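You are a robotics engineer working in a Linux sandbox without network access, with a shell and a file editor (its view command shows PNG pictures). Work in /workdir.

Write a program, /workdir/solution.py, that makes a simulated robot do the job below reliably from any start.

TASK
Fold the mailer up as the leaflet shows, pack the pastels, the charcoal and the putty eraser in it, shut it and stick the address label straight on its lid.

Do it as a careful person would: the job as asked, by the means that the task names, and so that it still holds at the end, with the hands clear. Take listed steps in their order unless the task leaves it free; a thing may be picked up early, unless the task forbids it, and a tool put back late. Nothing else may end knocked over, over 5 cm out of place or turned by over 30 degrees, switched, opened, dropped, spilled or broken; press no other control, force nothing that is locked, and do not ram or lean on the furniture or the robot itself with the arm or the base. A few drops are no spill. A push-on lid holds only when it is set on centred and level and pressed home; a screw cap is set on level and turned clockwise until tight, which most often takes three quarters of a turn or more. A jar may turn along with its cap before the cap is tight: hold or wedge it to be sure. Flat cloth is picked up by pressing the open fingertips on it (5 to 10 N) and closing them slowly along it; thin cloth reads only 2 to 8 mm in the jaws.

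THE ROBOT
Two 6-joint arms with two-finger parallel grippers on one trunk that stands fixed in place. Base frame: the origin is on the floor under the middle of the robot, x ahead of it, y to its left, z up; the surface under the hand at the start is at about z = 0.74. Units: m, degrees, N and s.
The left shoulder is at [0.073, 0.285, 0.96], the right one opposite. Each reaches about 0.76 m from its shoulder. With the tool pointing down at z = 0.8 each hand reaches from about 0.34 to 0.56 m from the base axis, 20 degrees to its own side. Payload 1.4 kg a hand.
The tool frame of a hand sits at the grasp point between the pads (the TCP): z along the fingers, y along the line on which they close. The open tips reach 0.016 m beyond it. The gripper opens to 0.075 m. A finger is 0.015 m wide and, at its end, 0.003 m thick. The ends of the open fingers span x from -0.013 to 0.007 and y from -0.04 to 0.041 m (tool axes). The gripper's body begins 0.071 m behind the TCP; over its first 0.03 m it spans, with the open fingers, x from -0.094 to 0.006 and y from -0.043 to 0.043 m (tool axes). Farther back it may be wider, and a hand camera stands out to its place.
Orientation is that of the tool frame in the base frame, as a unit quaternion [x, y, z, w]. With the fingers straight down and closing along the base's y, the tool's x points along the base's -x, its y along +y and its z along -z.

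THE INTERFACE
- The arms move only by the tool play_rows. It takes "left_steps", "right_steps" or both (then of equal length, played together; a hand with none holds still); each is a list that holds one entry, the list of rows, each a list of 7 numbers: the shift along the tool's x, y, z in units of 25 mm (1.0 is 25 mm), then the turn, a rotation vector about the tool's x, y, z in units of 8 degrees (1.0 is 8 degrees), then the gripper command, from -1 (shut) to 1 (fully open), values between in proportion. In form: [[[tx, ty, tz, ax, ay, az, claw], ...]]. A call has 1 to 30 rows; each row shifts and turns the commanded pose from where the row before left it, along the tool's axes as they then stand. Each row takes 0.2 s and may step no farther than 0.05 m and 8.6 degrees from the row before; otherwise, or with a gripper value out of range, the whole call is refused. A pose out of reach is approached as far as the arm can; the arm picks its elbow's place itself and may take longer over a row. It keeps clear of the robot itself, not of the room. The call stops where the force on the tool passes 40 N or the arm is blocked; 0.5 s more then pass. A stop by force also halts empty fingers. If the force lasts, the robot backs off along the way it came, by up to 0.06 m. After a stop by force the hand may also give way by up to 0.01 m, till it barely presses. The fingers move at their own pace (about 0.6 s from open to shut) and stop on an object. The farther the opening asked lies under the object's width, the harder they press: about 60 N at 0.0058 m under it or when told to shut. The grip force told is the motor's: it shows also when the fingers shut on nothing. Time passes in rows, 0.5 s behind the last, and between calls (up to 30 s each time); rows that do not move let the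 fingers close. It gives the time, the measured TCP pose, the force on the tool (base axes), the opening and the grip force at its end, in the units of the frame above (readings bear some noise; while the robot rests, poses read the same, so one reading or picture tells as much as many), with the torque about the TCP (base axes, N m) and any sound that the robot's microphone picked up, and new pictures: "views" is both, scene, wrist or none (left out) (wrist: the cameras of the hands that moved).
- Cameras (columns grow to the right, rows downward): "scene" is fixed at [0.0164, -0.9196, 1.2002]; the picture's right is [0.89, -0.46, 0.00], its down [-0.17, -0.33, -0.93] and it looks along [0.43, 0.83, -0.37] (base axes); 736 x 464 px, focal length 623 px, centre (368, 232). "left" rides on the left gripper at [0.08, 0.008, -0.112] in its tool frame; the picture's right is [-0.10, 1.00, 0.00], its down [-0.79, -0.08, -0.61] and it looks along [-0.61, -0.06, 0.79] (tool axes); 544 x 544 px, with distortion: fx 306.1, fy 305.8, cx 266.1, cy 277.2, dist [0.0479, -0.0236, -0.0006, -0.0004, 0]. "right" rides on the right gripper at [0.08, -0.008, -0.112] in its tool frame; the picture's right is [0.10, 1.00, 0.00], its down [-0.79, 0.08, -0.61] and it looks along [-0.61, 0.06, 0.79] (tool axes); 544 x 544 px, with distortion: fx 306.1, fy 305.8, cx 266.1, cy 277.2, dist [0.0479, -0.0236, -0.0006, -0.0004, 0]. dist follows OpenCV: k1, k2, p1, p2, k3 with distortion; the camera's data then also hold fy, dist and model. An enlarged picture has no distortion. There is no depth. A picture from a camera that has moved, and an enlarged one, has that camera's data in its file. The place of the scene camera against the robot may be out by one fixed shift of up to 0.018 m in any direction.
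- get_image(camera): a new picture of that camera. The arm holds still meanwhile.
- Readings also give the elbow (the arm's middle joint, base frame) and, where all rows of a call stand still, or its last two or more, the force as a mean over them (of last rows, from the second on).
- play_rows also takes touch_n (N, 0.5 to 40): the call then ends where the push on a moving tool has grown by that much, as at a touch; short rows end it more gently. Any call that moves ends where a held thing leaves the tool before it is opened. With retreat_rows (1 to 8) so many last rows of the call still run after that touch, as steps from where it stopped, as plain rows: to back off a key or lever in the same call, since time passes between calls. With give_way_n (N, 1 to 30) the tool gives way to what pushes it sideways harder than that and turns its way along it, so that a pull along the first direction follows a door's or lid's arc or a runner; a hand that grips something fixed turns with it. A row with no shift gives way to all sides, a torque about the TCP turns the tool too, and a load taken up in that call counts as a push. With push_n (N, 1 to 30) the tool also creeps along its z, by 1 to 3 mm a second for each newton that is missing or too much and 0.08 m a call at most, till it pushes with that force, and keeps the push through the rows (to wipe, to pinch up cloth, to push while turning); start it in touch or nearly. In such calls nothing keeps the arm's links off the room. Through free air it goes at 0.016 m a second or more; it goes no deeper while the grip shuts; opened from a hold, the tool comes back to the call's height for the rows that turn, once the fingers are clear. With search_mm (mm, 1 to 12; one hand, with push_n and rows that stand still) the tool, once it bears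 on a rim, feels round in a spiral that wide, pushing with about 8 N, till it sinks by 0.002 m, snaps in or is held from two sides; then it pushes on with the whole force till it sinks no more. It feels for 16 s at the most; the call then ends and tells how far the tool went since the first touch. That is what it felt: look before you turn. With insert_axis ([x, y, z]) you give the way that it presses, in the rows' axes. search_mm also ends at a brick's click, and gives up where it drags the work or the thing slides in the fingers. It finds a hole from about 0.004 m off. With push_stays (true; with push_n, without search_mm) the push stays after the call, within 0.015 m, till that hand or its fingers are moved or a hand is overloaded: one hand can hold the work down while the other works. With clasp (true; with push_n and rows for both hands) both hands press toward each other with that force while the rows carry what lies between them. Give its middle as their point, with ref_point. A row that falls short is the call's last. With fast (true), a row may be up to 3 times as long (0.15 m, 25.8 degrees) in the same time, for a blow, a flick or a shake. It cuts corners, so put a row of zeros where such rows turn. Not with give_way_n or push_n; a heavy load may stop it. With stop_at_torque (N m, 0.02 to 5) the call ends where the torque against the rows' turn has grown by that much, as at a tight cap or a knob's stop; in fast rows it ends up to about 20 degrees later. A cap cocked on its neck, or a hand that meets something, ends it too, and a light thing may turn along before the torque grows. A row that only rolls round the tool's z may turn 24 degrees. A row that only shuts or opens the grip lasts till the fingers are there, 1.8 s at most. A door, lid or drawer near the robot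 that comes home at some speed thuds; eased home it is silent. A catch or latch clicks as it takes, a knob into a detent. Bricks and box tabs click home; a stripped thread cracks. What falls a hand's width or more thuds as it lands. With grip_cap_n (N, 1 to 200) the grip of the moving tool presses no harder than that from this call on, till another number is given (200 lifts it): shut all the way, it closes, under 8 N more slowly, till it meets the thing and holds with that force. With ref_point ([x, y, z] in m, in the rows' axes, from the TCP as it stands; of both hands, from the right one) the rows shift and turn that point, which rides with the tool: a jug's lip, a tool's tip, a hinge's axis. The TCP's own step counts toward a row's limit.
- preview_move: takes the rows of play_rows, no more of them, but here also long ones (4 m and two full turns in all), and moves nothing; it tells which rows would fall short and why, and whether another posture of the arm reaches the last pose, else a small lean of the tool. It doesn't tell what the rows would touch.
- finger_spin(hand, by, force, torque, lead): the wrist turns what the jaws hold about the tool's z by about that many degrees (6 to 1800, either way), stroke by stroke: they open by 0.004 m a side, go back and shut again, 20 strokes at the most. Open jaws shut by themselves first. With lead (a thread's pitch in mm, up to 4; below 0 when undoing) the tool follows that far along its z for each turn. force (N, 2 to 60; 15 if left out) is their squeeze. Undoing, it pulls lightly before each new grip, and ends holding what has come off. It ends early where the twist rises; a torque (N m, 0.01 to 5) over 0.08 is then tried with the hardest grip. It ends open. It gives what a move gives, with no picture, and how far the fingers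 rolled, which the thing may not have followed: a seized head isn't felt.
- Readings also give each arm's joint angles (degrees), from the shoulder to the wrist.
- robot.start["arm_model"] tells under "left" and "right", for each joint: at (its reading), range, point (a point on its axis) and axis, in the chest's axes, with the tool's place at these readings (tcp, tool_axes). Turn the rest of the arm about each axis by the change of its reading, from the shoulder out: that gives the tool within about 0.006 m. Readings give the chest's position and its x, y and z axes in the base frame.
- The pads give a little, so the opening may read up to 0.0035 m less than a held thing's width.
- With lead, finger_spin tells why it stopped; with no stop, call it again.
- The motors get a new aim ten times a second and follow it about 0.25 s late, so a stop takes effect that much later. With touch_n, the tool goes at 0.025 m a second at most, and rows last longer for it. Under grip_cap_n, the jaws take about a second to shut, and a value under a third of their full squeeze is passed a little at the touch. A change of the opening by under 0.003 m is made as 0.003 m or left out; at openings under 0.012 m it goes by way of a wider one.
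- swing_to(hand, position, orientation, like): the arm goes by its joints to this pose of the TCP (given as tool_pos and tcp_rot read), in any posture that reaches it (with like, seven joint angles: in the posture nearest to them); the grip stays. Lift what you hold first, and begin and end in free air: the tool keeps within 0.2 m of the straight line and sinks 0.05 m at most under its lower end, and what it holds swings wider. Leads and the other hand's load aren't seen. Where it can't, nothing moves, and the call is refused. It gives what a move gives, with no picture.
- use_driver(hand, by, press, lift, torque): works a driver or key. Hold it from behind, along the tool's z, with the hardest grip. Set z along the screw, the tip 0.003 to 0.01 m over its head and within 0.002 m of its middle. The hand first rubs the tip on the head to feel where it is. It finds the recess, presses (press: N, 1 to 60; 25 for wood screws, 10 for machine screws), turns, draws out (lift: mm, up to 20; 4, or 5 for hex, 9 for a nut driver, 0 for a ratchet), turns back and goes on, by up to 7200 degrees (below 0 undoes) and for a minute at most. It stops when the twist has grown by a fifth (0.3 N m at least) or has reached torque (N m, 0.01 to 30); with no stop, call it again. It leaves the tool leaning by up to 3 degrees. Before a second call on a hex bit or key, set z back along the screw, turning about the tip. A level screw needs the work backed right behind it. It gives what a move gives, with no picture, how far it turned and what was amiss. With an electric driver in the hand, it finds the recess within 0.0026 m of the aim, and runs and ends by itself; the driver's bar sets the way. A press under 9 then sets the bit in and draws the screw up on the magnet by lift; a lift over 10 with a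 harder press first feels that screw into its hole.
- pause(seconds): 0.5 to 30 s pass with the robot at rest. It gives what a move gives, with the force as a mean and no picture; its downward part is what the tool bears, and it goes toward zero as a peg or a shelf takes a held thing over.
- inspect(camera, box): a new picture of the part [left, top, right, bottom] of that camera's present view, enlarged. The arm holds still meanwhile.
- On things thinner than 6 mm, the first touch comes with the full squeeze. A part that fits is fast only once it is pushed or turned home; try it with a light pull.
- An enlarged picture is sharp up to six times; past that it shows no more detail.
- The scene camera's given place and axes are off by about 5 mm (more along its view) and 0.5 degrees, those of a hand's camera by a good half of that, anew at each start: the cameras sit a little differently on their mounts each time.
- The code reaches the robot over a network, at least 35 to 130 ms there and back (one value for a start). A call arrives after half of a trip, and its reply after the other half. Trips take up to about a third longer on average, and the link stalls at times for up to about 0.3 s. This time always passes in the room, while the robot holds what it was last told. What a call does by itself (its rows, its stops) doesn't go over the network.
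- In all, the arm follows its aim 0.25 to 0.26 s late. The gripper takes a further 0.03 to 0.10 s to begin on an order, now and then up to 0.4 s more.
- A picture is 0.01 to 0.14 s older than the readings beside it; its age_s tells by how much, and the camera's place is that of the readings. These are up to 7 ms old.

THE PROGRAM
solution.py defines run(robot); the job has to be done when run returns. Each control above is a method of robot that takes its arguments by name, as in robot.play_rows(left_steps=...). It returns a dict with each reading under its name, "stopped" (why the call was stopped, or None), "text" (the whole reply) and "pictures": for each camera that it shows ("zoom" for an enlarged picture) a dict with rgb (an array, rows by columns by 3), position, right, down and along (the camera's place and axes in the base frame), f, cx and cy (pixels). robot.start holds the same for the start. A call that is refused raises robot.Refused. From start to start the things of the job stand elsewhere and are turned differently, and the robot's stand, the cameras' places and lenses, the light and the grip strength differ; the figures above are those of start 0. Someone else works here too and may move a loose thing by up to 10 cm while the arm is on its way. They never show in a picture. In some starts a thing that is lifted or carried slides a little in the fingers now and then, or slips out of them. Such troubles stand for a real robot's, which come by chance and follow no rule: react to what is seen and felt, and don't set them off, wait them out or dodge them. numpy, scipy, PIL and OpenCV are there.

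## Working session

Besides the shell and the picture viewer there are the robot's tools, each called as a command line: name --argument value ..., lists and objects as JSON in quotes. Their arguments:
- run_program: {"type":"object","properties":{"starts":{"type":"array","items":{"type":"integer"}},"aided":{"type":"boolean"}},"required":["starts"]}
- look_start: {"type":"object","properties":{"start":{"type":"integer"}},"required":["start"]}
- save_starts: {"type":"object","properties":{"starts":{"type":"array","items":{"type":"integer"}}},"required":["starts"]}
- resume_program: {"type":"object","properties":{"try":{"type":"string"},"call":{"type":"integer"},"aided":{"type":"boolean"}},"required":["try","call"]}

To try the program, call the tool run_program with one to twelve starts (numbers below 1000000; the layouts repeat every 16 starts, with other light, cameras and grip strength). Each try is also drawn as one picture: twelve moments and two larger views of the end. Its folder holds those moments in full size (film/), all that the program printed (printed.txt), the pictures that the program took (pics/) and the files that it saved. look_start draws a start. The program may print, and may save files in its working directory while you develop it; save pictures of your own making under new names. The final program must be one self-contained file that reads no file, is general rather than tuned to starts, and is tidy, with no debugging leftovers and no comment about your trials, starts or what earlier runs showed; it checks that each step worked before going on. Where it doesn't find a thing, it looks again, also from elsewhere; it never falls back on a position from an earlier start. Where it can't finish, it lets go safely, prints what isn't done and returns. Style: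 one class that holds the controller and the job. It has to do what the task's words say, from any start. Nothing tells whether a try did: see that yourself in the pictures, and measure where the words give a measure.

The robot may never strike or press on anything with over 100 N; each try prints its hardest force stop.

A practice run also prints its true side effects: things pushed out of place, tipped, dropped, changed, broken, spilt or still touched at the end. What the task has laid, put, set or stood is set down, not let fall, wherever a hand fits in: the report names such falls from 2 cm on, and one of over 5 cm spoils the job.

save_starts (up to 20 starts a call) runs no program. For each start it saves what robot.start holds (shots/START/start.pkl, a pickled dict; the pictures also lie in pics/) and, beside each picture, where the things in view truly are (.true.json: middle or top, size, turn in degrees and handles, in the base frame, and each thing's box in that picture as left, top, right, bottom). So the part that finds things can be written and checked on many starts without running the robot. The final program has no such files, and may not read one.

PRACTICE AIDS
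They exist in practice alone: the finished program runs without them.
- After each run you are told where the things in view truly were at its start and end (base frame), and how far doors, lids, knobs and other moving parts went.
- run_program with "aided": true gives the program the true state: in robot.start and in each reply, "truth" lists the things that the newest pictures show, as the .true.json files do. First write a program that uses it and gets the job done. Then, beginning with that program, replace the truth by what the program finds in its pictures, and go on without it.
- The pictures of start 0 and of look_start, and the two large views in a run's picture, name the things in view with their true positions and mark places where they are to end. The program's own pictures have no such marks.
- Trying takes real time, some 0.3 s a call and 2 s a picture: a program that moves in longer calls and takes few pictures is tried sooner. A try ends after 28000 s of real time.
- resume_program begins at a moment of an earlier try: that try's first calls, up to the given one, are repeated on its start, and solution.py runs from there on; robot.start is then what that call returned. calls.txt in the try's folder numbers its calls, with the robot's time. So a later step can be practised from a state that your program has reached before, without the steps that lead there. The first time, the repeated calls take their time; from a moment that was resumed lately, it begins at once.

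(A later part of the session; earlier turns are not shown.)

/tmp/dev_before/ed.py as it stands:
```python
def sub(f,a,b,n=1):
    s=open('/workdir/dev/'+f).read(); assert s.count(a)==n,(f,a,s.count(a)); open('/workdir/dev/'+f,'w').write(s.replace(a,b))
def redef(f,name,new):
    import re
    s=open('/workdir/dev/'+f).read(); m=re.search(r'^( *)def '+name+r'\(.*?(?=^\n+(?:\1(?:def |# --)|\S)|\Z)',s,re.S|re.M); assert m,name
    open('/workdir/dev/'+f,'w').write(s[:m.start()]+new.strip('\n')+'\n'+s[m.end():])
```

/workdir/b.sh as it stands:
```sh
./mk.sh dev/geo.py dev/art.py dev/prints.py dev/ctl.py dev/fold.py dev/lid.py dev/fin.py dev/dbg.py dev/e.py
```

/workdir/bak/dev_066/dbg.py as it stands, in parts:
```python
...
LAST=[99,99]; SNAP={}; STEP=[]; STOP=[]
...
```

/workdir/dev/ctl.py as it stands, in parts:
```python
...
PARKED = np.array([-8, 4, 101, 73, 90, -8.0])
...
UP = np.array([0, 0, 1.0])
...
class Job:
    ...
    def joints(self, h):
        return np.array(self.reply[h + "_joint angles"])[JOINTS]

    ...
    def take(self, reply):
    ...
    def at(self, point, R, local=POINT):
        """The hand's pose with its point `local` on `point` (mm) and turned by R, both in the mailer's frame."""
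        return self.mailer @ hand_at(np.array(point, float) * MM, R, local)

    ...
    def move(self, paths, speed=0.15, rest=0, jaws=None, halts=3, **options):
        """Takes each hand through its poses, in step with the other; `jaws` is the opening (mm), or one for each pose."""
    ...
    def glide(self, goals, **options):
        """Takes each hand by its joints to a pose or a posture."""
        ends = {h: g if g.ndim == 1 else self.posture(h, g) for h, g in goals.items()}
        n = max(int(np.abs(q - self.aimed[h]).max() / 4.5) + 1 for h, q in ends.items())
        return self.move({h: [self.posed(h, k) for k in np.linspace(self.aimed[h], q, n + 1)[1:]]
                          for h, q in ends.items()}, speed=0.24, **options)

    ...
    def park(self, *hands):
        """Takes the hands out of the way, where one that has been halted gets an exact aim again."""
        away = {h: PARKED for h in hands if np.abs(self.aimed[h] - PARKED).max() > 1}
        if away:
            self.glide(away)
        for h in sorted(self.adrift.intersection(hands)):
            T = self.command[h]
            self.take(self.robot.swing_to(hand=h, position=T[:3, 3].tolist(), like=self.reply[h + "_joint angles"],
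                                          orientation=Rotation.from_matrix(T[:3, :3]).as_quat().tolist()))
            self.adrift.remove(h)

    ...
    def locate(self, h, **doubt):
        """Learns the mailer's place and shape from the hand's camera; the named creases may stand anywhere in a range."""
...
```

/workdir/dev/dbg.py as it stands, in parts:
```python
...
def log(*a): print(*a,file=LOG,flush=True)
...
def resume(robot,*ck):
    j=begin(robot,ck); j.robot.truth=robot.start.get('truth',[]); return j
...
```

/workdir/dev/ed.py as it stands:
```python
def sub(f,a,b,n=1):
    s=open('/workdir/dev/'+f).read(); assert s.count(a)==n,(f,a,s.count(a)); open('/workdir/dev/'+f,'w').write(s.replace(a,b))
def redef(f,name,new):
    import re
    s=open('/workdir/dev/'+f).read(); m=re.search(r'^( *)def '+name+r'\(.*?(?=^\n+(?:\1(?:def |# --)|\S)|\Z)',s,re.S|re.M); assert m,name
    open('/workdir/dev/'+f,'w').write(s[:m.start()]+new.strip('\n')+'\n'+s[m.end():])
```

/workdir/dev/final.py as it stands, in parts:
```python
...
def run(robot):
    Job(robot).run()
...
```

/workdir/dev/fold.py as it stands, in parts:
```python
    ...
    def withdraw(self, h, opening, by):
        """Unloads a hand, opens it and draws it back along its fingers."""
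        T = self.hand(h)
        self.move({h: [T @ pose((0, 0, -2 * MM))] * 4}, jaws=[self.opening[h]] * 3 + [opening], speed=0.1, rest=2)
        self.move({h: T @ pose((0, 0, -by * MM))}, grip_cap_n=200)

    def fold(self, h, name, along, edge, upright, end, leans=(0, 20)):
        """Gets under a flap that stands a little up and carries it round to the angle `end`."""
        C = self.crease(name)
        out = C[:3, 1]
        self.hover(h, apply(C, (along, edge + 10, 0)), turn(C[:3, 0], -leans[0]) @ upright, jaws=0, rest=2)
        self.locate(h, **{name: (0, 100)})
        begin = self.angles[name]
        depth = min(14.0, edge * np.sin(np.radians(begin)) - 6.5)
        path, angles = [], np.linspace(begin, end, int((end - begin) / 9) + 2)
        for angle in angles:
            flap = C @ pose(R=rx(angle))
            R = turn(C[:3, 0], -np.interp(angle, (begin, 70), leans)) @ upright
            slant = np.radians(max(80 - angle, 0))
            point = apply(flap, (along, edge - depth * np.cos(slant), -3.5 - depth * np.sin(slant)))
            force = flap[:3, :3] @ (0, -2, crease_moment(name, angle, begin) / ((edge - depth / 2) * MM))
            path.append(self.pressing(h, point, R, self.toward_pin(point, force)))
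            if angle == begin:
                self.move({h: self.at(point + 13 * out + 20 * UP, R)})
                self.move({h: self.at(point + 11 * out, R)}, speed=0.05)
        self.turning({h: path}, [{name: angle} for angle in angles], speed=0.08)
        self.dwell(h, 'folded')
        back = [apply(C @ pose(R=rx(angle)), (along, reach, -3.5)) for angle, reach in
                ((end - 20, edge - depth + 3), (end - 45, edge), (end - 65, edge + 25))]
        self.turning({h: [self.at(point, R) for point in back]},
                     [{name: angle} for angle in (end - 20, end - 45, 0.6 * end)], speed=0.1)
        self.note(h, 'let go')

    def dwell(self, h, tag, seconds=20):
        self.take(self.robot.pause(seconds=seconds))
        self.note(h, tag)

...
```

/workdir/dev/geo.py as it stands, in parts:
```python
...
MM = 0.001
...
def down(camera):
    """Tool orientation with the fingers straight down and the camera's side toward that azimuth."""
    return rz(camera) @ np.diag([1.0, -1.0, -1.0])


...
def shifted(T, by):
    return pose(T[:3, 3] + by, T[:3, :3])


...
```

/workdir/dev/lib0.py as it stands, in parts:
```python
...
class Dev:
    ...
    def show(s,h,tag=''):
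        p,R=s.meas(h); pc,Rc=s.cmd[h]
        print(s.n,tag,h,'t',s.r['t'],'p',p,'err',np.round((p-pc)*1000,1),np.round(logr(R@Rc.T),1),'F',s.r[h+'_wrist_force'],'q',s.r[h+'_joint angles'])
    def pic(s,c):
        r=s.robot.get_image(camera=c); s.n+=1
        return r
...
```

resume_program --try "124_start168" --call 73 --aided true

```text
start 168: the program ran to its end; ended at 164 s after 0 calls; force stops 1, the hardest at 45 N; side effects: kit mailer front is still touched; picture: runs/128_start168/film.png
truly, at the start (base frame, m): mailer middle [0.415, 0.09, 0.741], turned -90.0 degrees; pastels middle [0.46, -0.344, 0.757], turned -123.0 degrees; mailer inside top [0.419, 0.09, 0.743], turned -90.0 degrees; charcoal middle [0.399, -0.3, 0.756], turned -129.0 degrees; putty eraser middle [0.341, -0.271, 0.756], turned -118.0 degrees; label middle [0.398, 0.43, 0.815], turned -90.0 degrees; mailer front wall middle [0.321, 0.09, 0.741], turned to 0.0 degrees (shut 90.0, open 0.0); mailer right inner wall middle [0.416, -0.121, 0.741], turned to 0.0 degrees (shut 90.0, open 0.0); mailer right front ear middle [0.323, -0.031, 0.741], turned to -0.0 degrees (shut 90.0, open 0.0); mailer right wall top middle [0.416, -0.083, 0.741], turned to 0.0 degrees (shut 90.0, open 0.0); mailer left front ear middle [0.322, 0.212, 0.741], turned to -0.0 degrees (shut 90.0, open 0.0); picking board middle [0.407, -0.306, 0.744], turned -126.0 degrees; mailer right outer wall middle [0.416, -0.044, 0.741], turned to -0.0 degrees (shut 90.0, open 0.0); mailer left outer wall middle [0.415, 0.224, 0.741], turned to -0.0 degrees (shut 90.0, open 0.0); mailer left wall top middle [0.415, 0.263, 0.741], turned to 0.0 degrees (shut 90.0, open 0.0); mailer right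 back ear middle [0.509, -0.031, 0.741], turned to 0.0 degrees (shut 90.0, open 0.0)
truly, at the end (base frame, m): mailer middle [0.366, 0.083, 0.742], turned -90.0 degrees; pastels middle [0.46, -0.344, 0.757], turned -123.0 degrees; mailer inside top [0.37, 0.083, 0.743], turned -90.0 degrees; charcoal middle [0.399, -0.3, 0.756], turned -129.0 degrees; putty eraser middle [0.341, -0.271, 0.756], turned -118.0 degrees; label middle [0.398, 0.43, 0.815], turned -90.0 degrees; mailer front wall middle [0.273, 0.082, 0.748], turned to 11.0 degrees (shut 90.0, open 0.0); mailer left front ear middle [0.273, 0.204, 0.748], turned to 0.0 degrees (shut 90.0, open 0.0); mailer left outer wall middle [0.366, 0.217, 0.742], turned to 0.4 degrees (shut 90.0, open 0.0); mailer left wall top middle [0.366, 0.256, 0.742], turned to 0.2 degrees (shut 90.0, open 0.0); mailer right front ear middle [0.274, -0.039, 0.748], turned to 0.0 degrees (shut 90.0, open 0.0); mailer back wall middle [0.461, 0.083, 0.742], turned to -0.0 degrees (shut 90.0, open 0.0); mailer left inner wall middle [0.365, 0.294, 0.742], turned to -0.0 degrees (shut 90.0, open 0.0); mailer left back ear middle [0.459, 0.205, 0.742], turned to 0.0 degrees (shut 90.0, open 0.0); mailer right outer wall middle [0.367, -0.051, 0.742], turned to 0.5 degrees (shut 90.0, open 0.0); mailer right wall top middle [0.367, -0.09, 0.742], turned to 0.2 degrees (shut 90.0, open 0.0)
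truly, parts that move: mailer front wall turns from 90 (shut) to 0 (open) degrees: 0 at the start, 0 to 37 on the way, 11 at the end; mailer right inner wall turns from 90 (shut) to 0 (open) degrees: 0 at the start, 0 to 0 on the way, 0 at the end; mailer right front ear turns from 90 (shut) to 0 (open) degrees: -0 at the start, -0 to -0 on the way, 0 at the end; mailer right wall top turns from 90 (shut) to 0 (open) degrees: 0 at the start, 0 to 0.3 on the way, 0.2 at the end; mailer left front ear turns from 90 (shut) to 0 (open) degrees: -0 at the start, -0 to -0 on the way, 0 at the end; mailer right outer wall turns from 90 (shut) to 0 (open) degrees: -0 at the start, -0 to 0.6 on the way, 0.5 at the end; mailer left outer wall turns from 90 (shut) to 0 (open) degrees: -0 at the start, -0 to 0.6 on the way, 0.4 at the end; mailer left wall top turns from 90 (shut) to 0 (open) degrees: 0 at the start, 0 to 0.3 on the way, 0.2 at the end
```

```bash
cd /workdir && cat $(ls -d runs/*_start168 | sort | tail -1)/log.txt | cut -c1-400
```

```text
None
t: 164.0
left_tool_pos: [0.2892, 0.1309, 0.7814]
left_tcp_rot: [0.588, 0.717, -0.361, -0.102]
left_wrist_force: [5.4, -0.6, 1.3]
left_mean force: [3.94, -0.88, 1.92]
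left_ft_torque: [-0.01, -0.14, -0.06]
left_finger_gap: 0.0552
left_finger_force: 0.0
left_joint angles: [23.0, 45.8, 0.0, 98.9, 62.5, 53.8, -64.8]
left_elbow: [0.253, 0.2179, 1.1441]
right_tool_pos: [0.3129, -0.3404, 0.9739]
right_tcp_rot: [-0.005, 1.0, 0.002, 0.019]
right_wrist_force: [0.1, 0.3, 0.5]
right_mean force: [-0.33, 0.15, -0.16]
right_ft_torque: [0.0, 0.02, 0.01]
right_finger_gap: 0.0
right_finger_force: 43.7
right_joint angles: [-8.0, 4.0, 0.0, 101.5, 72.4, 89.5, -8.6]
right_elbow: [0.0981, -0.305, 1.2229]
chest position: [0.0002, 0.0001, 0.9601]
chest axes: [[1.0, 0.0, 0.0], [0.0, 1.0, 0.0], [0.0, 0.0, 1.0]]
stops so far: 1, the hardest at 45 N
53 probe l p -36.0,-81.0,22.0 d -8,27,-28 F 1,5,1 g55 M(0.366,0.083,0.742,-90.0,t0) front=11
left [ 23.   45.8  98.9  62.5  53.8 -64.8]
53 probe r p 419.3,-57.3,216.1 d 2,-1,2 F -0,0,0 g0 
right [ -8.    4.  101.5  72.4  89.5  -8.6]
```

resume_program --try "124_start168" --call 72 --aided true

```text
start 168: the program ran to its end; ended at 155 s after 0 calls; force stops 1, the hardest at 45 N; side effects: kit mailer front is still touched; picture: runs/129_start168/film.png
truly, at the start (base frame, m): mailer middle [0.415, 0.09, 0.741], turned -90.0 degrees; pastels middle [0.46, -0.344, 0.757], turned -123.0 degrees; mailer inside top [0.419, 0.09, 0.743], turned -90.0 degrees; charcoal middle [0.399, -0.3, 0.756], turned -129.0 degrees; putty eraser middle [0.341, -0.271, 0.756], turned -118.0 degrees; label middle [0.398, 0.43, 0.815], turned -90.0 degrees; mailer front wall middle [0.321, 0.09, 0.741], turned to 0.0 degrees (shut 90.0, open 0.0); mailer right inner wall middle [0.416, -0.121, 0.741], turned to 0.0 degrees (shut 90.0, open 0.0); mailer right front ear middle [0.323, -0.031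, 0.741], turned to -0.0 degrees (shut 90.0, open 0.0); mailer right wall top middle [0.416, -0.083, 0.741], turned to 0.0 degrees (shut 90.0, open 0.0); mailer left front ear middle [0.322, 0.212, 0.741], turned to -0.0 degrees (shut 90.0, open 0.0); picking board middle [0.407, -0.306, 0.744], turned -126.0 degrees; mailer right outer wall middle [0.416, -0.044, 0.741], turned to -0.0 degrees (shut 90.0, open 0.0); mailer left outer wall middle [0.415, 0.224, 0.741], turned to -0.0 degrees (shut 90.0, open 0.0); mailer left wall top middle [0.415, 0.263, 0.741], turned to 0.0 degrees (shut 90.0, open 0.0); mailer right back ear middle [0.509, -0.031, 0.741], turned to 0.0 degrees (shut 90.0, open 0.0)
truly, at the end (base frame, m): mailer middle [0.367, 0.083, 0.742], turned -90.0 degrees; pastels middle [0.46, -0.344, 0.757], turned -123.0 degrees; mailer inside top [0.371, 0.083, 0.743], turned -90.0 degrees; charcoal middle [0.399, -0.3, 0.756], turned -129.0 degrees; putty eraser middle [0.341, -0.271, 0.756], turned -118.0 degrees; label middle [0.398, 0.43, 0.815], turned -90.0 degrees; mailer front wall middle [0.273, 0.082, 0.748], turned to 10.9 degrees (shut 90.0, open 0.0); mailer left front ear middle [0.274, 0.204, 0.748], turned to 0.0 degrees (shut 90.0, open 0.0); mailer left outer wall middle [0.366, 0.217, 0.742], turned to 0.4 degrees (shut 90.0, open 0.0); mailer left wall top middle [0.366, 0.256, 0.742], turned to 0.2 degrees (shut 90.0, open 0.0); mailer right front ear middle [0.275, -0.039, 0.748], turned to 0.0 degrees (shut 90.0, open 0.0); mailer back wall middle [0.461, 0.083, 0.742], turned to -0.0 degrees (shut 90.0, open 0.0); mailer left inner wall middle [0.366, 0.294, 0.742], turned to -0.0 degrees (shut 90.0, open 0.0); mailer left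 back ear middle [0.459, 0.204, 0.742], turned to 0.0 degrees (shut 90.0, open 0.0); mailer right outer wall middle [0.367, -0.051, 0.742], turned to 0.5 degrees (shut 90.0, open 0.0); mailer right wall top middle [0.368, -0.09, 0.742], turned to 0.2 degrees (shut 90.0, open 0.0)
truly, parts that move: mailer front wall turns from 90 (shut) to 0 (open) degrees: 0 at the start, 0 to 37 on the way, 10.9 at the end; mailer right inner wall turns from 90 (shut) to 0 (open) degrees: 0 at the start, 0 to 0 on the way, 0 at the end; mailer right front ear turns from 90 (shut) to 0 (open) degrees: -0 at the start, -0 to -0 on the way, 0 at the end; mailer right wall top turns from 90 (shut) to 0 (open) degrees: 0 at the start, 0 to 0.3 on the way, 0.2 at the end; mailer left front ear turns from 90 (shut) to 0 (open) degrees: -0 at the start, -0 to -0 on the way, 0 at the end; mailer right outer wall turns from 90 (shut) to 0 (open) degrees: -0 at the start, -0 to 0.6 on the way, 0.5 at the end; mailer left outer wall turns from 90 (shut) to 0 (open) degrees: -0 at the start, -0 to 0.6 on the way, 0.4 at the end; mailer left wall top turns from 90 (shut) to 0 (open) degrees: 0 at the start, 0 to 0.3 on the way, 0.2 at the end
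```

```bash
cd /workdir && cat $(ls -d runs/*_start168 | sort | tail -1)/log.txt | grep -v '^right\|^chest' | cut -c1-400; grep -h "   # " runs/1[0-2][0-9]_start*/log.txt | sed -E 's/[0-9.]+/N/g' | cut -c1-200 | sort | uniq -c | sort -rn | head -30
```

```text
None
t: 154.9
left_tool_pos: [0.2892, 0.132, 0.7806]
left_tcp_rot: [0.587, 0.719, -0.357, -0.104]
left_wrist_force: [2.6, -1.0, 24.8]
left_ft_torque: [0.09, -0.91, 0.27]
left_finger_gap: 0.0689
left_finger_force: 11.8
left_joint angles: [23.1, 45.8, 0.0, 99.0, 62.3, 54.4, -64.2]
left_elbow: [0.2531, 0.218, 1.144]
left joints allow a turn about the tool's z of: [50.0, -190.0]
stops so far: 1, the hardest at 45 N
53 probe l p -37.1,-80.9,21.1 d -7,27,-27 F 1,3,25 g69 M(0.367,0.083,0.742,-90.0,t0) front=37
left [ 23.1  45.8  99.   62.3  54.4 -64.2]
53 probe r p 419.7,-57.4,216.4 d 1,-1,2 F -1,-2,-3 g0 
    144    # N play_rows  heard: click, click
     42    # N play_rows  left hand out of reach, approached as far as the arm can: row N (row N: the arm would meet the robot's body; short by N m and N degrees)
     22    # N play_rows stopped in row N (right hand): the held thing left the tool; the commanded pose is now the measured one stopped in row N (right hand): the held thing left the tool; the commanded pose
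     21    # N play_rows  right hand out of reach, approached as far as the arm can: row N (row N: the arm would meet the robot's body; short by N m and N degrees)
     20    # N preview l short: row N, N (row N: the arm would meet the robot's body; short by N m and N degrees; no clear posture reaches the last pose from here; it does with the tool turned by [-N, N, -N] 
     17    # N play_rows stopped in row N (left hand): the held thing left the tool; the commanded pose is now the measured one stopped in row N (left hand): the held thing left the tool; the commanded pose i
     17    # N play_rows  right hand out of reach, approached as far as the arm can: row N (row N: the arm would meet the other arm; short by N m and N degrees)
     16    # N play_rows stopped in row N (left hand): the force on the tool passed its limit at N N (the readings are from after the stop); the commanded pose is now the measured one stopped in row N (left h
     13    # N preview ll short: row N, N (row N: the arm would meet the robot's body; short by N m and N degrees; no clear posture reaches the last pose from here; it does with the tool turned by [-N, N, -N]
     10    # N play_rows stopped in row N (right hand): the force on the tool passed its limit at N N (the readings are from after the stop); the commanded pose is now the measured one stopped in row N (right
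      8    # N preview l short: row N, N (row N: the arm would meet the robot's body; short by N m and N degrees; no clear posture reaches the last pose from here; it does with the tool turned by [-N, -N, -N]
      7    # N play_rows  the right forearm leant on something, up to N N
      5    # N preview left hand would fall short: row N (row N: the arm would meet the robot's body; short by N m and N degrees; another posture of the arm reaches the last pose)
      4    # N preview uld fall short: row N (row N: the arm would meet the robot's body; short by N m and N degrees; no clear posture reaches the last pose from here; it does with the tool turned by [-N, N, 
      3    # N preview short: row N, N, N (row N: the arm would meet the robot's body; short by N m and N degrees; no clear posture reaches the last pose from here; it does with the tool turned by [-N, N, -N]
      3    # N play_rows  left hand out of reach, approached as far as the arm can: row N (row N: the arm can't take that pose from this posture; short by N m and N degrees)
      2    # N play_rows  left hand out of reach, approached as far as the arm can: row N (row N: the arm would meet the other arm; short by N m and N degrees)
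      1    # N preview all short: row N, N (row N: the arm would meet the robot's body; short by N m and N degrees; no clear posture reaches the last pose from here; it does with the tool turned by [-N, N, -N
```

```bash
cd /workdir && grep -n "pause\|swing\|get_image" runs/124_start175/calls.txt | awk '{print $1,$2,$4}' | sed -E 's/^[0-9]+://; s/get_image/i/; s/swing_to/SW/' | head -60 | tr '\n' ';'; echo; echo; grep -n "pause\|swing\|get_image" runs/125_start175/calls.txt | awk '{print $1,$2,$4}' | sed -E 's/^[0-9]+://; s/get_image/i/; s/swing_to/SW/' | tr '\n' ';'; echo; sed -n '/===== 6/,/===== 7/p' runs/125_start175/log.txt | cut -c1-160; sed -n '/===== 2/,/===== 3/p' runs/110_start114/log.txt | cut -c1-200
```

```text
4 6.8 i;6 11.2 i;8 18.1 i;10 22.6 i;13 30.8 i;16 37.8 i;18 42.3 i;20 49.2 i;22 53.6 i;25 61.9 i;28 68.5 i;30 70.3 i;32 74.1 i;49 94.5 SW;51 97.5 i;53 101.0 i;60 113.4 i;62 116.8 i;74 134.1 i;76 137.8 i;85 152.0 i;87 155.4 SW;90 160.4 i;101 189.4 pause;105 195.4 i;111 212.1 i;115 240.0 pause;121 250.6 i;129 267.2 i;133 295.7 pause;138 301.5 i;149 326.9 i;153 355.4 pause;158 361.2 i;162 372.1 i;171 399.1 pause;176 406.8 i;185 426.3 i;194 466.1 pause;197 474.0 i;203 482.2 i;206 485.0 i;210 516.9 pause;215 523.8 i;220 534.9 i;229 561.7 pause;233 567.5 i;263 628.2 i;266 635.9 i;268 638.8 i;274 646.1 i;295 690.0 i;298 697.7 i;300 700.5 i;306 707.7 i;327 749.9 i;333 764.1 i;340 781.7 i;346 789.0 i;349 791.8 i;

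4 6.8 i;6 11.2 i;8 18.1 i;10 22.5 i;13 30.7 i;16 37.9 i;18 42.3 i;20 49.2 i;22 53.6 i;25 61.8 i;28 68.4 i;30 70.1 i;32 73.9 i;49 94.0 SW;51 97.1 i;53 100.5 i;60 112.9 i;62 116.8 i;74 134.1 i;76 137.8 i;85 152.1 i;87 155.5 SW;90 160.5 i;101 189.4 pause;105 195.2 i;111 211.9 i;115 239.8 pause;121 250.3 i;129 267.0 i;133 295.6 pause;138 301.4 i;149 326.9 i;153 355.5 pause;158 361.4 i;162 372.4 i;173 401.0 pause;178 408.8 i;186 427.2 i;195 466.3 pause;198 474.1 i;204 480.8 i;207 483.6 i;211 515.6 pause;216 522.8 i;221 533.1 i;230 560.6 pause;234 566.5 i;262 634.0 i;
===== 6 roll in one side call 196 t 470.3 20:12:11
198 SEE l 0.80/311 mv 3.2,-8.6,-1.4 err 0,-8,-0 back=95 lid=-30 bearR=0(-10)
201 slid home r p 76.4,81.8,122.3 d 2,-1,-1 F 0,-9,0 g2 M(0.37,0.033,0.744,-92.0,t2) back=83 lid=-24 wingR=0
202 rehomed r p 81.1,60.4,116.2 d 12,5,-15 F -2,7,9 g2 M(0.355,0.029,0.742,-92.0,t0) back=91 lid=-29
204 SEE l 0.87/316 mv 2.4,-19.9,-2.1 err 2,-9,-0 back=91 lid=-29 bearR=0(-10) bearL=-10
207 SEE l 0.92/318 mv -0.5,-0.3,0.3 err 1,-9,0 back=87 lid=-25 bearR=0(-10) bearL=-10
209 behind l p -130.4,91.4,34.0 d 2,3,4 F -1,5,-2 g0 bearL=-10 lid=-24 outerL=0
210 miss -5 l p -66.7,37.2,45.2 d -0,3,-0 F -2,-4,1 g0 M(0.353,0.028,0.742,-91.0,t0) back=88 bearL=146 lid=-25
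211 bent l p -66.6,36.9,44.7 d -1,3,0 F -1,-2,1 g0 M(0.354,0.028,0.742,-91.0,t0) 
213 let go l p -135.7,13.7,86.2 d -1,-1,1 F -0,2,-2 g0 bearL=87
216 SEE l 0.91/351 mv -0.4,-1.0,0.3 err 1,-11,-0 back=88 lid=-26 bearR=0(-10) bearL=88
221 SEE l 0.97/105 mv -0.4,4.2,-0.4 err 0,-8,0 bearR=0(-10)
224 touch l p -247.6,-7.4,-1.5 d 0,2,-2 F 1,-2,7 g74 M(0.354,0.028,0.742,-92.0,t0) lid=-26
225 down l p -250.7,-14.8,-5.5 d -20,-21,-4 F 2,-2,27 g74 
227 pinned l p -177.7,-14.2,-4.5 d -20,-23,-11 F 3,-2,26 g72 M(0.354,0.029,0.742,-92.0,t0) 
228 lifted l p -174.3,-14.1,-3.3 d -17,-24,-8 F -2,-1,27 g70 innerL=5
229 pried l p -171.4,-11.1,-2.9 d 24,-19,-17 F -3,3,24 g64 M(0.354,0.028,0.742,-92.0,t0) bearL=93 innerL=39
230 held l p -198.3,-4.4,21.3 d 21,-18,-22 F -3,3,24 g64 M(0.354,0.028,0.741,-92.0,t0) 
234 SEE l 0.97/163 mv -0.1,0.8,-0.1 err -1,-8,-0 bearR=0(-10) innerL=14
237 behind l p -215.7,-8.6,6.1 d 3,2,0 F -1,-3,2 g72 M(0.354,0.028,0.742,-92.0,t0) bearL=87 innerL=15 topL=-1
239 raised l p -189.5,-8.5,88.2 d 1,1,2 F 1,-0,2 g49 back=88 innerL=22 outerL=32 topL=1
241 inserted l p -153.4,-24.5,38.3 d 1,2,1 F -2,-1,3 g36 lid=-27 outerL=31
243 pinched l p -155.0,-22.2,37.5 d 4,3,2 F -4,-4,4 g2 M(0.355,0.027,0.741,-92.0,t0) innerL=4 topL=22
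244 creased l p -139.9,-19.8,143.2 d -1,-1,2 F 3,3,0 g51 M(0.354,0.027,0.742,-92.0,t0) back=89 innerL=16 lid=-28 outerL=32 topL=43
246 forked l p -79.4,-7.3,18.1 d -4,-0,-2 F -0,-0,3 g33 bearL=90 fearL=90 innerL=57 outerL=90 topL=99
248 squeezed l p -91.0,-7.6,13.6 d -4,-1,-1 F 3,2,5 g8 M(0.354,0.026,0.741,-92.0,t0) innerL=110 topL=70
   # 250 play_rows  heard: click, click
250 slid l p -91.9,-9.4,10.7 d -12,-19,-8 F 1,0,18 g9 innerL=99 topL=81
255 pressed l p -96.7,-6.6,68.3 d 8,-20,-12 F -0,-0,23 g0 innerL=92 topL=89
262 SEE l 0.85/292 mv 0.7,-3.0,0.9 err 2,-10,-0 lid=-23
===== 7 roll in the other side call 262 t 634.0 20:18:18
===== 2 fold up the front wall call 52 t 110.0 11:59:54
55 SEE r 0.91/171 mv -3.0,1.7,0.0 err 4,6,-1 
59 down r p 45.4,-137.1,-6.8 d 14,-29,-2 F 2,-3,29 g74 M(0.363,-0.071,0.742,-88.0,t0) 
61 pinned r p 45.3,-64.5,-5.7 d 18,-31,-11 F 1,-1,24 g70 M(0.362,-0.071,0.742,-88.0,t0) 
62 lifted r p 44.7,-62.6,-2.7 d 17,-21,-9 F -0,-2,24 g69 front=7
   # 63 play_rows stopped in row 14 (right hand): the force on the tool passed its limit at 62 N (the readings are from after the stop); the commanded pose is now the measured one stopped in row 14 (r
63 TROUBLE stopped in row 14 (right hand): the force on the tool passed its limit at 62 N (the readings are from after the stop); the commanded pose is now the measured on ['front_wall:1309', 'pry:111
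71 SEE r 0.92/400 mv 3.1,-1.4,0.1 err 7,5,-1 front=10
74 hold l p -47.6,21.4,-1.6 d -28,-17,-24 F -6,-2,27 g0 M(0.363,-0.072,0.741,-88.0,t0) front=10
76 SEE r 0.96/125 mv -0.0,-0.1,0.0 err 6,5,-1 front=10
80 folded r p 42.7,-11.9,21.6 d -2,2,0 F -0,-4,2 g0 M(0.364,-0.072,0.741,-88.0,t0) front=50
81 let go r p 28.7,-55.9,98.6 d 3,-5,-2 F -1,3,-0 g0 
86 SEE l 0.75/443 mv -0.1,0.9,0.2 err 6,4,-1 front=50 fearR=-26(0) fearL=-26(0)
86 TROUBLE the front wall doesn't stand ['front_wall:1321', 'require:707']
89 SEE r 0.72/454 mv 1.7,0.2,0.1 err 8,5,-1 front=50 fearR=-26(0)
92 hold l p -47.3,20.6,-1.5 d -28,-16,-24 F -6,-2,27 g0 M(0.364,-0.073,0.741,-88.0,t0) 
94 SEE r 0.59/158 mv 2.0,-0.4,-0.2 err 9,4,-1 front=50 fearR=-26(0) fearL=-26(0)
98 folded r p 29.2,-3.5,30.2 d 12,-14,-11 F 1,-0,10 g0 M(0.365,-0.073,0.741,-88.0,t0) fearL=-51 fearR=-51 front=153
99 let go r p 28.1,-56.9,98.7 d 4,-4,-2 F -1,3,-1 g0 fearL=-28 fearR=-28 front=92
104 SEE l 0.92/463 mv -2.5,1.3,0.0 err 6,5,-1 front=91
===== 3 fold in one front ear call 104 t 250.6 12:02:44
```

```bash
cd /workdir && cat dev/lid.py; grep -n "pause" dev/*.py | grep -v "^dev/[a-z][0-9]" | head
```

```text
    # ------------------------------------------------------------ the lid's flaps

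    def bending(self, h, grip, angles, rests, weight):
        """The pose in which a hand that pinches a flap of the lid holds the creases at `angles` against their spring."""
        point, R = self.held(grip, **angles)
        creases = [self.crease(name, **angles) for name in ("back", *angles)]
        A = np.array([np.r_[np.cross(C[:3, 0], (point - C[:3, 3]) * MM), C[:3, 0]] for C in creases])
        moments = [0] + [crease_moment(name, angle, rests[name]) for name, angle in angles.items()]
        effort, slack = np.diag([100.0] * 3 + [0.5] * 3), np.diag([0.1] + [1e-4] * len(angles))
        load = np.r_[-weight * UP, 0, 0, 0]
        wrench = load + effort @ A.T @ np.linalg.solve(A @ effort @ A.T + slack, moments - A @ load)
        return self.pressing(h, point, R, wrench[:3], moment=wrench[3:])

    def between(self, **ends):
        """The states through which the creases pass on their way to these angles."""
        begins = [self.angles[name] for name in ends]
        count = int(np.abs(np.subtract(list(ends.values()), begins)).max() / 12) + 2
        return [dict(zip(ends, k)) for k in np.linspace(begins, list(ends.values()), count)[1:]]

    def carry(self, grips, rests, lid, angle, weight=0):
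        """Takes pinched flaps of the lid, and the lid by them, to these angles."""
        states = self.between(lid=lid, **{grip.panel: angle for grip in grips.values()})
        self.turning({h: [self.bending(h, grip, {name: state[name] for name in ("lid", grip.panel)},
                                       {"lid": max(rests[0], state["lid"] - 6), grip.panel: rests[1]}, weight)
                          for state in states] for h, grip in grips.items()}, states, speed=0.08, rest=1)
        self.note(list(grips)[0], 'carried')

    def fold_tuck(self):
        self.clamp("left", lean=38)
        self.park("right")
        grips = {"right": grip_on("tuck", (15, 272), (-0.6, -1), (1, 0))}
        self.pinch("right", grips["right"], 75, tuck=36)
        self.carry(grips, (self.angles["lid"], 0), -32, 112)
        self.dwell("right", 'bent')
        self.carry(grips, (-6, 68), -3, 73)
        self.release("right")
        self.angles.update(lid=-3, tuck=TUCK_REST)
        self.side_view("right", lid=(-60, 20), tuck=(0, 120))
        require(self.angles["tuck"] > 45, "the tuck flap isn't folded")

    def squeeze_wing(self, h):
        """One finger pushes the wing round while the other comes to back the lid, and the two squeeze the fold."""
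        s, name = SIDE[h], "wing" + h[0].upper()
        R = rx(-2) @ ry(s * 62) @ down(90 - 90 * s)

        def fork(wing, lid, back, off=0.0, pushing=False):
            P = panel_poses({**self.angles, "lid": lid, name: wing})[name]
            point = apply(P, np.array([s * 129, 192, -off]) * MM) / MM
            gap = np.clip(61 + back - point[1], 0, 75)
            force = P[:3, 2] * (1, wing < 90, 0) * crease_moment(name, wing) / (42 * MM) * pushing
            return self.pressing(h, point, R, force, np.array([-7.5, s * gap / 2, 16]) * MM), gap

        self.clamp(OTHER[h], lean=25 if h == "left" else 38)
        self.side_view(h, lid=(-45, 15))
        start = fork(0, self.angles["lid"], -99, off=24)[0]
        self.glide({h: shifted(start, self.mailer[:3, :3] @ (s * 55, 0, 25) * MM)}, jaws=0)
        self.move({h: start}, rest=1)
        way = [(12, self.angles["lid"], -99), (20, 6, -30), (40, 7, -15), (60, 4, 5), (78, 2, 18), (95, 0, 18), (112, 0, 10),
               (128, 0, 3), (142, 0, 0), (155.5, 0, 0)]
        path, gaps = zip(*(fork(*row, pushing=True) for row in way))
        self.turning({h: path}, [{name: wing, "lid": lid} for wing, lid, _ in way], jaws=list(gaps), speed=0.04, rest=2)
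        self.dwell(h, 'squeezed')
        way = [(135, 0, 3), (115, 0, 8), (95, 0, 12), (75, 0, 12)]
        path, gaps = zip(*(fork(*row) for row in way))
        self.turning({h: path}, [{name: max(wing, 92), "lid": lid} for wing, lid, _ in way], jaws=list(gaps), speed=0.06)
        self.move({h: shifted(self.goal[h], self.mailer[:3, :3] @ (s * 60, 0, 20) * MM)})
        self.note(h, 'free')
        self.park(h)
        self.side_view(h, lid=(-30, 15), **{name: (0, 120)})

    def fold_wing(self, h):
        name = "wing" + h[0].upper()
        self.squeeze_wing(h)
        if self.angles[name] < 85.5:
            self.squeeze_wing(h)
        require(self.angles[name] > 76, f"the lid's {h} wing isn't folded in")

    def spot(self, panel, place, off=0.0, **angles):
        """A place (mm) on a panel's outer face, and the way into the panel there."""
        P = panel_poses({**self.angles, **angles})[panel]
        return apply(P, np.array([*place, -3 - off]) * MM) / MM, P[:3, 2]

    def tuck_in(self):
        """One hand presses the lid down while the other bends the tuck flap in behind the front wall."""
        on_lid, tuck_spot, rest = rx(-6) @ ry(-35) @ down(180), (-7, 284), TUCK_REST

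        def on_tuck(lid):
            return rx(np.interp(lid, (-15, 45), (20, 50))) @ ry(25) @ down(0)

        def lever(lid):
            return np.interp(lid, (18, 42), (55, 45))

        def bending(tuck):
            return PANELS["tuck"].stiffness * (tuck - rest) / (40 * MM)

        def pusher(lid, tuck):
            point, normal = self.spot("tuck", tuck_spot, 3, lid=lid, tuck=tuck)
            return self.pressing("right", point, on_tuck(lid), normal * bending(tuck))

        def backer(lid, tuck):
            point, normal = self.spot("lid", (7, 130 + lever(lid)), lid=lid)
            moment = 0.33 - bending(tuck) * (30 + 114 * np.cos(np.radians(tuck))) * MM
            return self.pressing("left", point, on_lid, normal * moment / (lever(lid) * MM))

        def bend(lid, tuck, harder=0.0):
            states = self.between(lid=lid, tuck=tuck)
            self.turning({"left": [shifted(backer(**state), -harder * MM * UP) for state in states],
                          "right": [pusher(**state) for state in states]}, states, speed=0.03, rest=2)
            self.note("left", 'tuck%d' % lid)
            self.note("right", 'tuck')

        self.angles["tuck"] = rest
        if self.angles["lid"] < 35 and not self.at_home(24):
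            self.clamp("right" if yaw_of(self.mailer) > -92 else "left")
        self.release(*HANDS)
        self.side_view("right", lid=(-30, 70))
        lid = self.angles["lid"]
        self.glide({"right": self.at(self.spot("tuck", tuck_spot, 30)[0] + (30, -10, 25), on_tuck(lid))}, jaws=0)
        self.move({"right": [self.at(self.spot("tuck", tuck_spot, off)[0], on_tuck(lid)) for off in (25, 6)]}, speed=0.08, rest=1)
        states = self.between(lid=max(18, lid + 4), tuck=rest + 8)
        self.turning({"right": [pusher(**state) for state in states]}, states, speed=0.05, rest=1)
        self.note("right", 'lowered')
        over = self.spot("lid", (7, 130 + lever(self.angles["lid"])), 18)[0]
        self.glide({"left": self.at(over + (-110, 0, 50), on_lid)}, jaws=0)
        self.move({"left": self.at(over, on_lid)}, rest=1)
        self.move({"left": backer(**states[-1])}, speed=0.04, rest=1)
        self.note("left", 'backed')
        bend(42, rest + 14)
        self.locate("right", lid=(10, 70))
        if self.angles["lid"] < 31:
            self.let_go()
            self.angles["tuck"] = rest
            self.look_again(["lid"])
            for h in HANDS:
                self.fold_wing(h)
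            raise Unfinished("a wing has caught on the mailer's side")
        bend(43, 110)
        for harder in (0, 4, 8):
            bend(66, 109, harder)
            before = self.mailer
            self.locate("left", lid=(20, 85))
            require((inv(before) @ self.mailer)[1, 3] > -25 * MM, "the mailer has slid from under the lid's finger")
            if self.angles["lid"] > 64:
                break
        require(self.angles["lid"] > 62, "the tuck flap doesn't go in")
        bend(68, 102, harder)
        self.move({"right": self.hand("right") @ pose((0, 0, -20 * MM)),
                   "left": self.pressing("left", self.tip("left"), on_lid, -11 * UP)}, speed=0.04)
        self.note("left", 'tucked')
        self.move({"right": self.at((10, -75, 140), on_tuck(0))})

    def shut(self):
        if self.angles["lid"] < 72:
            self.tuck_in()
        R, states = rx(27) @ ry(25) @ down(0), [dict(lid=lid, tuck=171 - 0.9 * lid) for lid in (66, 75, 85, 90)]
        self.glide({"right": self.at((0, -25, 135), R)}, jaws=0)
        self.turning({"right": [self.pressing("right", self.spot("lid", (-7, 222), **state)[0], R, -5 * UP) for state in states]},
                     states, speed=0.05)
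        self.note("right", 'down')
        self.move({"right": self.pressing("right", self.tip("right"), R, -18 * UP)}, speed=0.04)
        self.dwell("right", 'home', 30)
        self.lift_off(*(h for h in HANDS if self.tip(h)[2] < 150), height=150)
        self.park("left")
        self.angles.update(lid=91.5, tuck=88, wingL=92, wingR=92)
        self.side_view("right", lid=(0, 95))
        require(self.angles["lid"] > 84.5, "the lid doesn't stay shut")
        self.lock(back=90.5, lid=91, tuck=88, wingL=92, wingR=92)
dev/fold.py:197:        self.take(self.robot.pause(seconds=seconds))
```

```bash
cd /workdir && python3 - <<'EOF'
exec(open('/workdir/dev/ed.py').read())
sub('fold.py','''        self.take(self.robot.pause(seconds=seconds))
''','''        """Holds still while a fold sets, in rows, as these tell when a slip takes the load off the hands."""
        self.move({h: self.goal[h]}, rest=int(4.45 * seconds))
''')
sub('fold.py','''        depth = min(14.0, edge * np.sin(np.radians(begin)) - 6.5)
        path, angles''','''        path, angles''')
sub('fold.py','''            slant = np.radians(max(80 - angle, 0))
''','''            slant, depth = np.radians(max(80 - angle, 0)), min(14.0, edge * np.radians(angle) - 6.7)
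''')
sub('ctl.py','''            self.glide(away)
''','''            self.glide(away)
        self.adrift.update(h for h in hands if np.abs(self.joints(h) - PARKED).max() > 2)
''')
EOF
cat dev/final.py | head -50
cat > dev/e.py <<'EOF'
def exp(robot):
    j=resume(robot,'125_start168','c52'); j.reply=robot.start; h='left'; s=-1
    j.dwell(h,'held',8); j.angles['front']=15
    j.withdraw(h, opening=75, by=25)
    j.glide({h: j.at((s * 60, -90, 130), down(90 - 90 * s))}, rest=2); j.show(h,'up')
    j.locate(h, front=(0, 40))
    j.park(h); log(j.joints(h),j.adrift); LAST[:]=3,2
    j.run(2)
EOF
./b.sh
```

```text
"builds the clean solution.py from the dev sources"
import re, ast
src=''.join(open(f'/workdir/dev/{n}.py').read() for n in 'geo art prints ctl fold lid fin'.split())
def sub(a,b):
    global src
    assert src.count(a)==1,(src.count(a),a); src=src.replace(a,b)
src=re.sub(r'(?m)^ *self\.(note|seen|say|sighted|starting|troubled)\(.*\)\n','',src)
sub('''    def dwell(self, h, tag, seconds=20):
''','''    def dwell(self, seconds=20):
        """Holds still while a fold sets."""
''')
src=re.sub(r"self\.dwell\([^,()]+, '\w+'(?:, )?",'self.dwell(',src)
sub('''share=share,
                           T=state(x)[0], good=dict(zip(PANELS, good)), shown=dict(zip(PANELS, due)))''','share=share)')
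sub(': {np.round(q)}','')
sub('def run(self, first=0):','def run(self):')
sub('range(first, len(self.steps()))','range(len(self.steps()))')
src='''"""Folds a flat mailer blank into a box, packs three things in it, shuts it and sticks the address label on its lid.

The hands' cameras first look at the flat blank from many postures, which tells where the soft arms truly are. From then
on a model of the mailer's panels is fitted to the pictures, to guide each fold and to check it. A step that has not had
its effect is taken up again after a new look.
"""
'''+src.rstrip()+'''


def run(robot):
    Job(robot).run()
'''
tree=ast.parse(src)
words=re.findall(r'\w+',src)
for n in ast.walk(tree):
    if isinstance(n,ast.FunctionDef):
        if words.count(n.name)<2 and not n.name.startswith('__'): print('unused def',n.name)
        loads={x.id for x in ast.walk(n) if isinstance(x,ast.Name) and isinstance(x.ctx,ast.Load)}
        stores={x.id for x in ast.walk(n) if isinstance(x,ast.Name) and isinstance(x.ctx,ast.Store)}|{a.arg for a in n.args.args}
        if stores-loads-{'_','self'}: print('unused in',n.name,stores-loads-{'_','self'})
for n in tree.body:
    if isinstance(n,ast.Assign):
        for x in ast.walk(n.targets[0]):
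            if isinstance(x,ast.Name) and words.count(x.id)<2: print('unused const',x.id)
for i,l in enumerate(src.split('\n'),1):
    if len(l)>132: print('long',i,len(l))
open('/workdir/solution.py','w').write(src); print(src.count('\n'),'lines')
built
```

resume_program --try "124_start168" --call 72 --aided true

```text
start 168: the program ran to its end; ended at 228 s after 25 calls; force stops 0; side effects: none; picture: runs/130_start168/film.png
truly, at the start (base frame, m): mailer middle [0.415, 0.09, 0.741], turned -90.0 degrees; pastels middle [0.46, -0.344, 0.757], turned -123.0 degrees; mailer inside top [0.419, 0.09, 0.743], turned -90.0 degrees; charcoal middle [0.399, -0.3, 0.756], turned -129.0 degrees; putty eraser middle [0.341, -0.271, 0.756], turned -118.0 degrees; label middle [0.398, 0.43, 0.815], turned -90.0 degrees; mailer front wall middle [0.321, 0.09, 0.741], turned to 0.0 degrees (shut 90.0, open 0.0); mailer right inner wall middle [0.416, -0.121, 0.741], turned to 0.0 degrees (shut 90.0, open 0.0); mailer right front ear middle [0.323, -0.031, 0.741], turned to -0.0 degrees (shut 90.0, open 0.0); mailer right wall top middle [0.416, -0.083, 0.741], turned to 0.0 degrees (shut 90.0, open 0.0); mailer left front ear middle [0.322, 0.212, 0.741], turned to -0.0 degrees (shut 90.0, open 0.0); picking board middle [0.407, -0.306, 0.744], turned -126.0 degrees; mailer right outer wall middle [0.416, -0.044, 0.741], turned to -0.0 degrees (shut 90.0, open 0.0); mailer left outer wall middle [0.415, 0.224, 0.741], turned to -0.0 degrees (shut 90.0, open 0.0); mailer left wall top middle [0.415, 0.263, 0.741], turned to 0.0 degrees (shut 90.0, open 0.0); mailer right back ear middle [0.509, -0.031, 0.741], turned to 0.0 degrees (shut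 90.0, open 0.0)
truly, at the end (base frame, m): mailer middle [0.37, 0.083, 0.742], turned -91.0 degrees; pastels middle [0.46, -0.344, 0.757], turned -123.0 degrees; mailer inside top [0.374, 0.083, 0.743], turned -91.0 degrees; charcoal middle [0.399, -0.3, 0.756], turned -129.0 degrees; putty eraser middle [0.341, -0.271, 0.756], turned -118.0 degrees; label middle [0.398, 0.43, 0.815], turned -90.0 degrees; mailer right front ear middle [0.3, -0.036, 0.776], turned to -22.2 degrees (shut 90.0, open 0.0); mailer right wall top middle [0.368, -0.09, 0.742], turned to 0.2 degrees (shut 90.0, open 0.0); mailer right outer wall middle [0.369, -0.051, 0.742], turned to 0.0 degrees (shut 90.0, open 0.0); mailer right inner wall middle [0.368, -0.128, 0.742], turned to -0.0 degrees (shut 90.0, open 0.0); mailer front wall middle [0.311, 0.084, 0.777], turned to 89.9 degrees (shut 90.0, open 0.0); mailer left front ear middle [0.302, 0.203, 0.776], turned to -22.2 degrees (shut 90.0, open 0.0); label feeder middle [0.424, 0.43, 0.777], turned -90.0 degrees; mailer left inner wall middle [0.372, 0.294, 0.742], turned to -0.0 degrees (shut 90.0, open 0.0); mailer right back ear middle [0.462, -0.039, 0.742], turned to 0.1 degrees (shut 90.0, open 0.0); mailer left wall top middle [0.372, 0.256, 0.742], turned to 0.2 degrees (shut 90.0, open 0.0)
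truly, parts that move: mailer front wall turns from 90 (shut) to 0 (open) degrees: 0 at the start, 0 to 150.5 on the way, 89.9 at the end; mailer right inner wall turns from 90 (shut) to 0 (open) degrees: 0 at the start, 0 to 0 on the way, -0 at the end; mailer right front ear turns from 90 (shut) to 0 (open) degrees: -0 at the start, -42.3 to -0 on the way, -22.2 at the end; mailer right wall top turns from 90 (shut) to 0 (open) degrees: 0 at the start, 0 to 0.2 on the way, 0.2 at the end; mailer left front ear turns from 90 (shut) to 0 (open) degrees: -0 at the start, -42.3 to -0 on the way, -22.2 at the end; mailer right outer wall turns from 90 (shut) to 0 (open) degrees: -0 at the start, -0 to 0.6 on the way, 0 at the end; mailer left outer wall turns from 90 (shut) to 0 (open) degrees: -0 at the start, -0 to 0.6 on the way, 0 at the end; mailer left wall top turns from 90 (shut) to 0 (open) degrees: 0 at the start, 0 to 0.2 on the way, 0.2 at the end
```

```bash
cd /workdir && d=$(ls -d runs/*_start168 | sort | tail -1); cat $d/log.txt | cut -c1-300; tail -32 $d/calls.txt | tr '\n' ';'
```

```text
54 held l p -36.1,-80.8,21.8 d -8,27,-28 F 1,4,3 g55 M(0.366,0.083,0.742,-90.0,t0) front=11
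57 up l p -54.2,-97.2,157.9 d -6,7,-28 F 2,3,1 g75 
58 SEE l 0.98/183 mv -3.3,0.5,-0.2 err 1,13,0 front=9
[ -8.1   4.2 100.7  74.9  90.   -7.2] set()
===== 2 fold up the front wall call 60 t 174.6 20:48:49
63 hold r p 45.9,16.6,-2.5 d 31,-15,-25 F 4,-3,27 g0 M(0.366,0.083,0.741,-90.0,t0) 
65 SEE l 0.88/128 mv 3.7,-1.0,-0.3 err 5,12,-0 front=10
71 folded l p -26.7,-0.9,32.3 d -11,-13,-11 F 1,-1,9 g0 M(0.37,0.083,0.741,-91.0,t0) fearL=-42 fearR=-42 front=150
72 let go l p -29.3,-56.2,100.8 d -3,-5,-4 F 1,3,0 g0 fearL=-22 fearR=-22 front=90
77 SEE r 0.88/440 mv -1.7,4.7,-0.8 err 3,13,0 front=90
===== 3 fold in one front ear call 77 t 227.6 20:49:56
EXC SystemError('last') ['exp:2190', 'run:2046', 'starting:2091']
66 139.0 s play_rows;67 140.0 s play_rows;68 142.3 s play_rows;69 143.1 s play_rows;70 150.0 s play_rows;71 151.4 s play_rows;72 154.9 s play_rows;73 162.0 s play_rows;74 163.9 s play_rows;75 166.1 s play_rows;76 167.2 s play_rows;77 170.0 s play_rows;78 170.1 s get_image;79 173.6 s play_rows;80 174.6 s swing_to;81 179.6 s play_rows;82 181.3 s play_rows;83 183.5 s play_rows;84 188.6 s play_rows;85 188.7 s get_image;86 190.6 s play_rows;87 192.0 s play_rows;88 196.6 s play_rows;89 203.2 s play_rows;90 209.9 s play_rows;91 216.5 s play_rows;92 218.4 s play_rows;93 219.4 s play_rows;94 223.1 s play_rows;95 225.1 s play_rows;96 227.6 s play_rows;97 227.7 s get_image;
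```

```bash
cd /workdir && python3 - <<'EOF'
exec(open('/workdir/dev/ed.py').read())
sub('fold.py','''        """Holds still while a fold sets, in rows, as these tell when a slip takes the load off the hands."""
        self.move({h: self.goal[h]}, rest=int(4.45 * seconds))
''','''        self.move({h: [shifted(self.goal[h], 0.2 * MM * UP), self.goal[h]] * int(2.25 * seconds)})
''')
EOF
cat > dev/e.py <<'EOF'
def exp(robot):
    j=resume(robot,'125_start168','c52'); j.reply=robot.start; h='left'; s=-1
    j.dwell(h,'held',8); j.angles['front']=15
    j.withdraw(h, opening=75, by=25)
    j.glide({h: j.at((s * 60, -90, 130), down(90 - 90 * s))}, rest=2); j.show(h,'up')
EOF
./b.sh
```

```text
built
```

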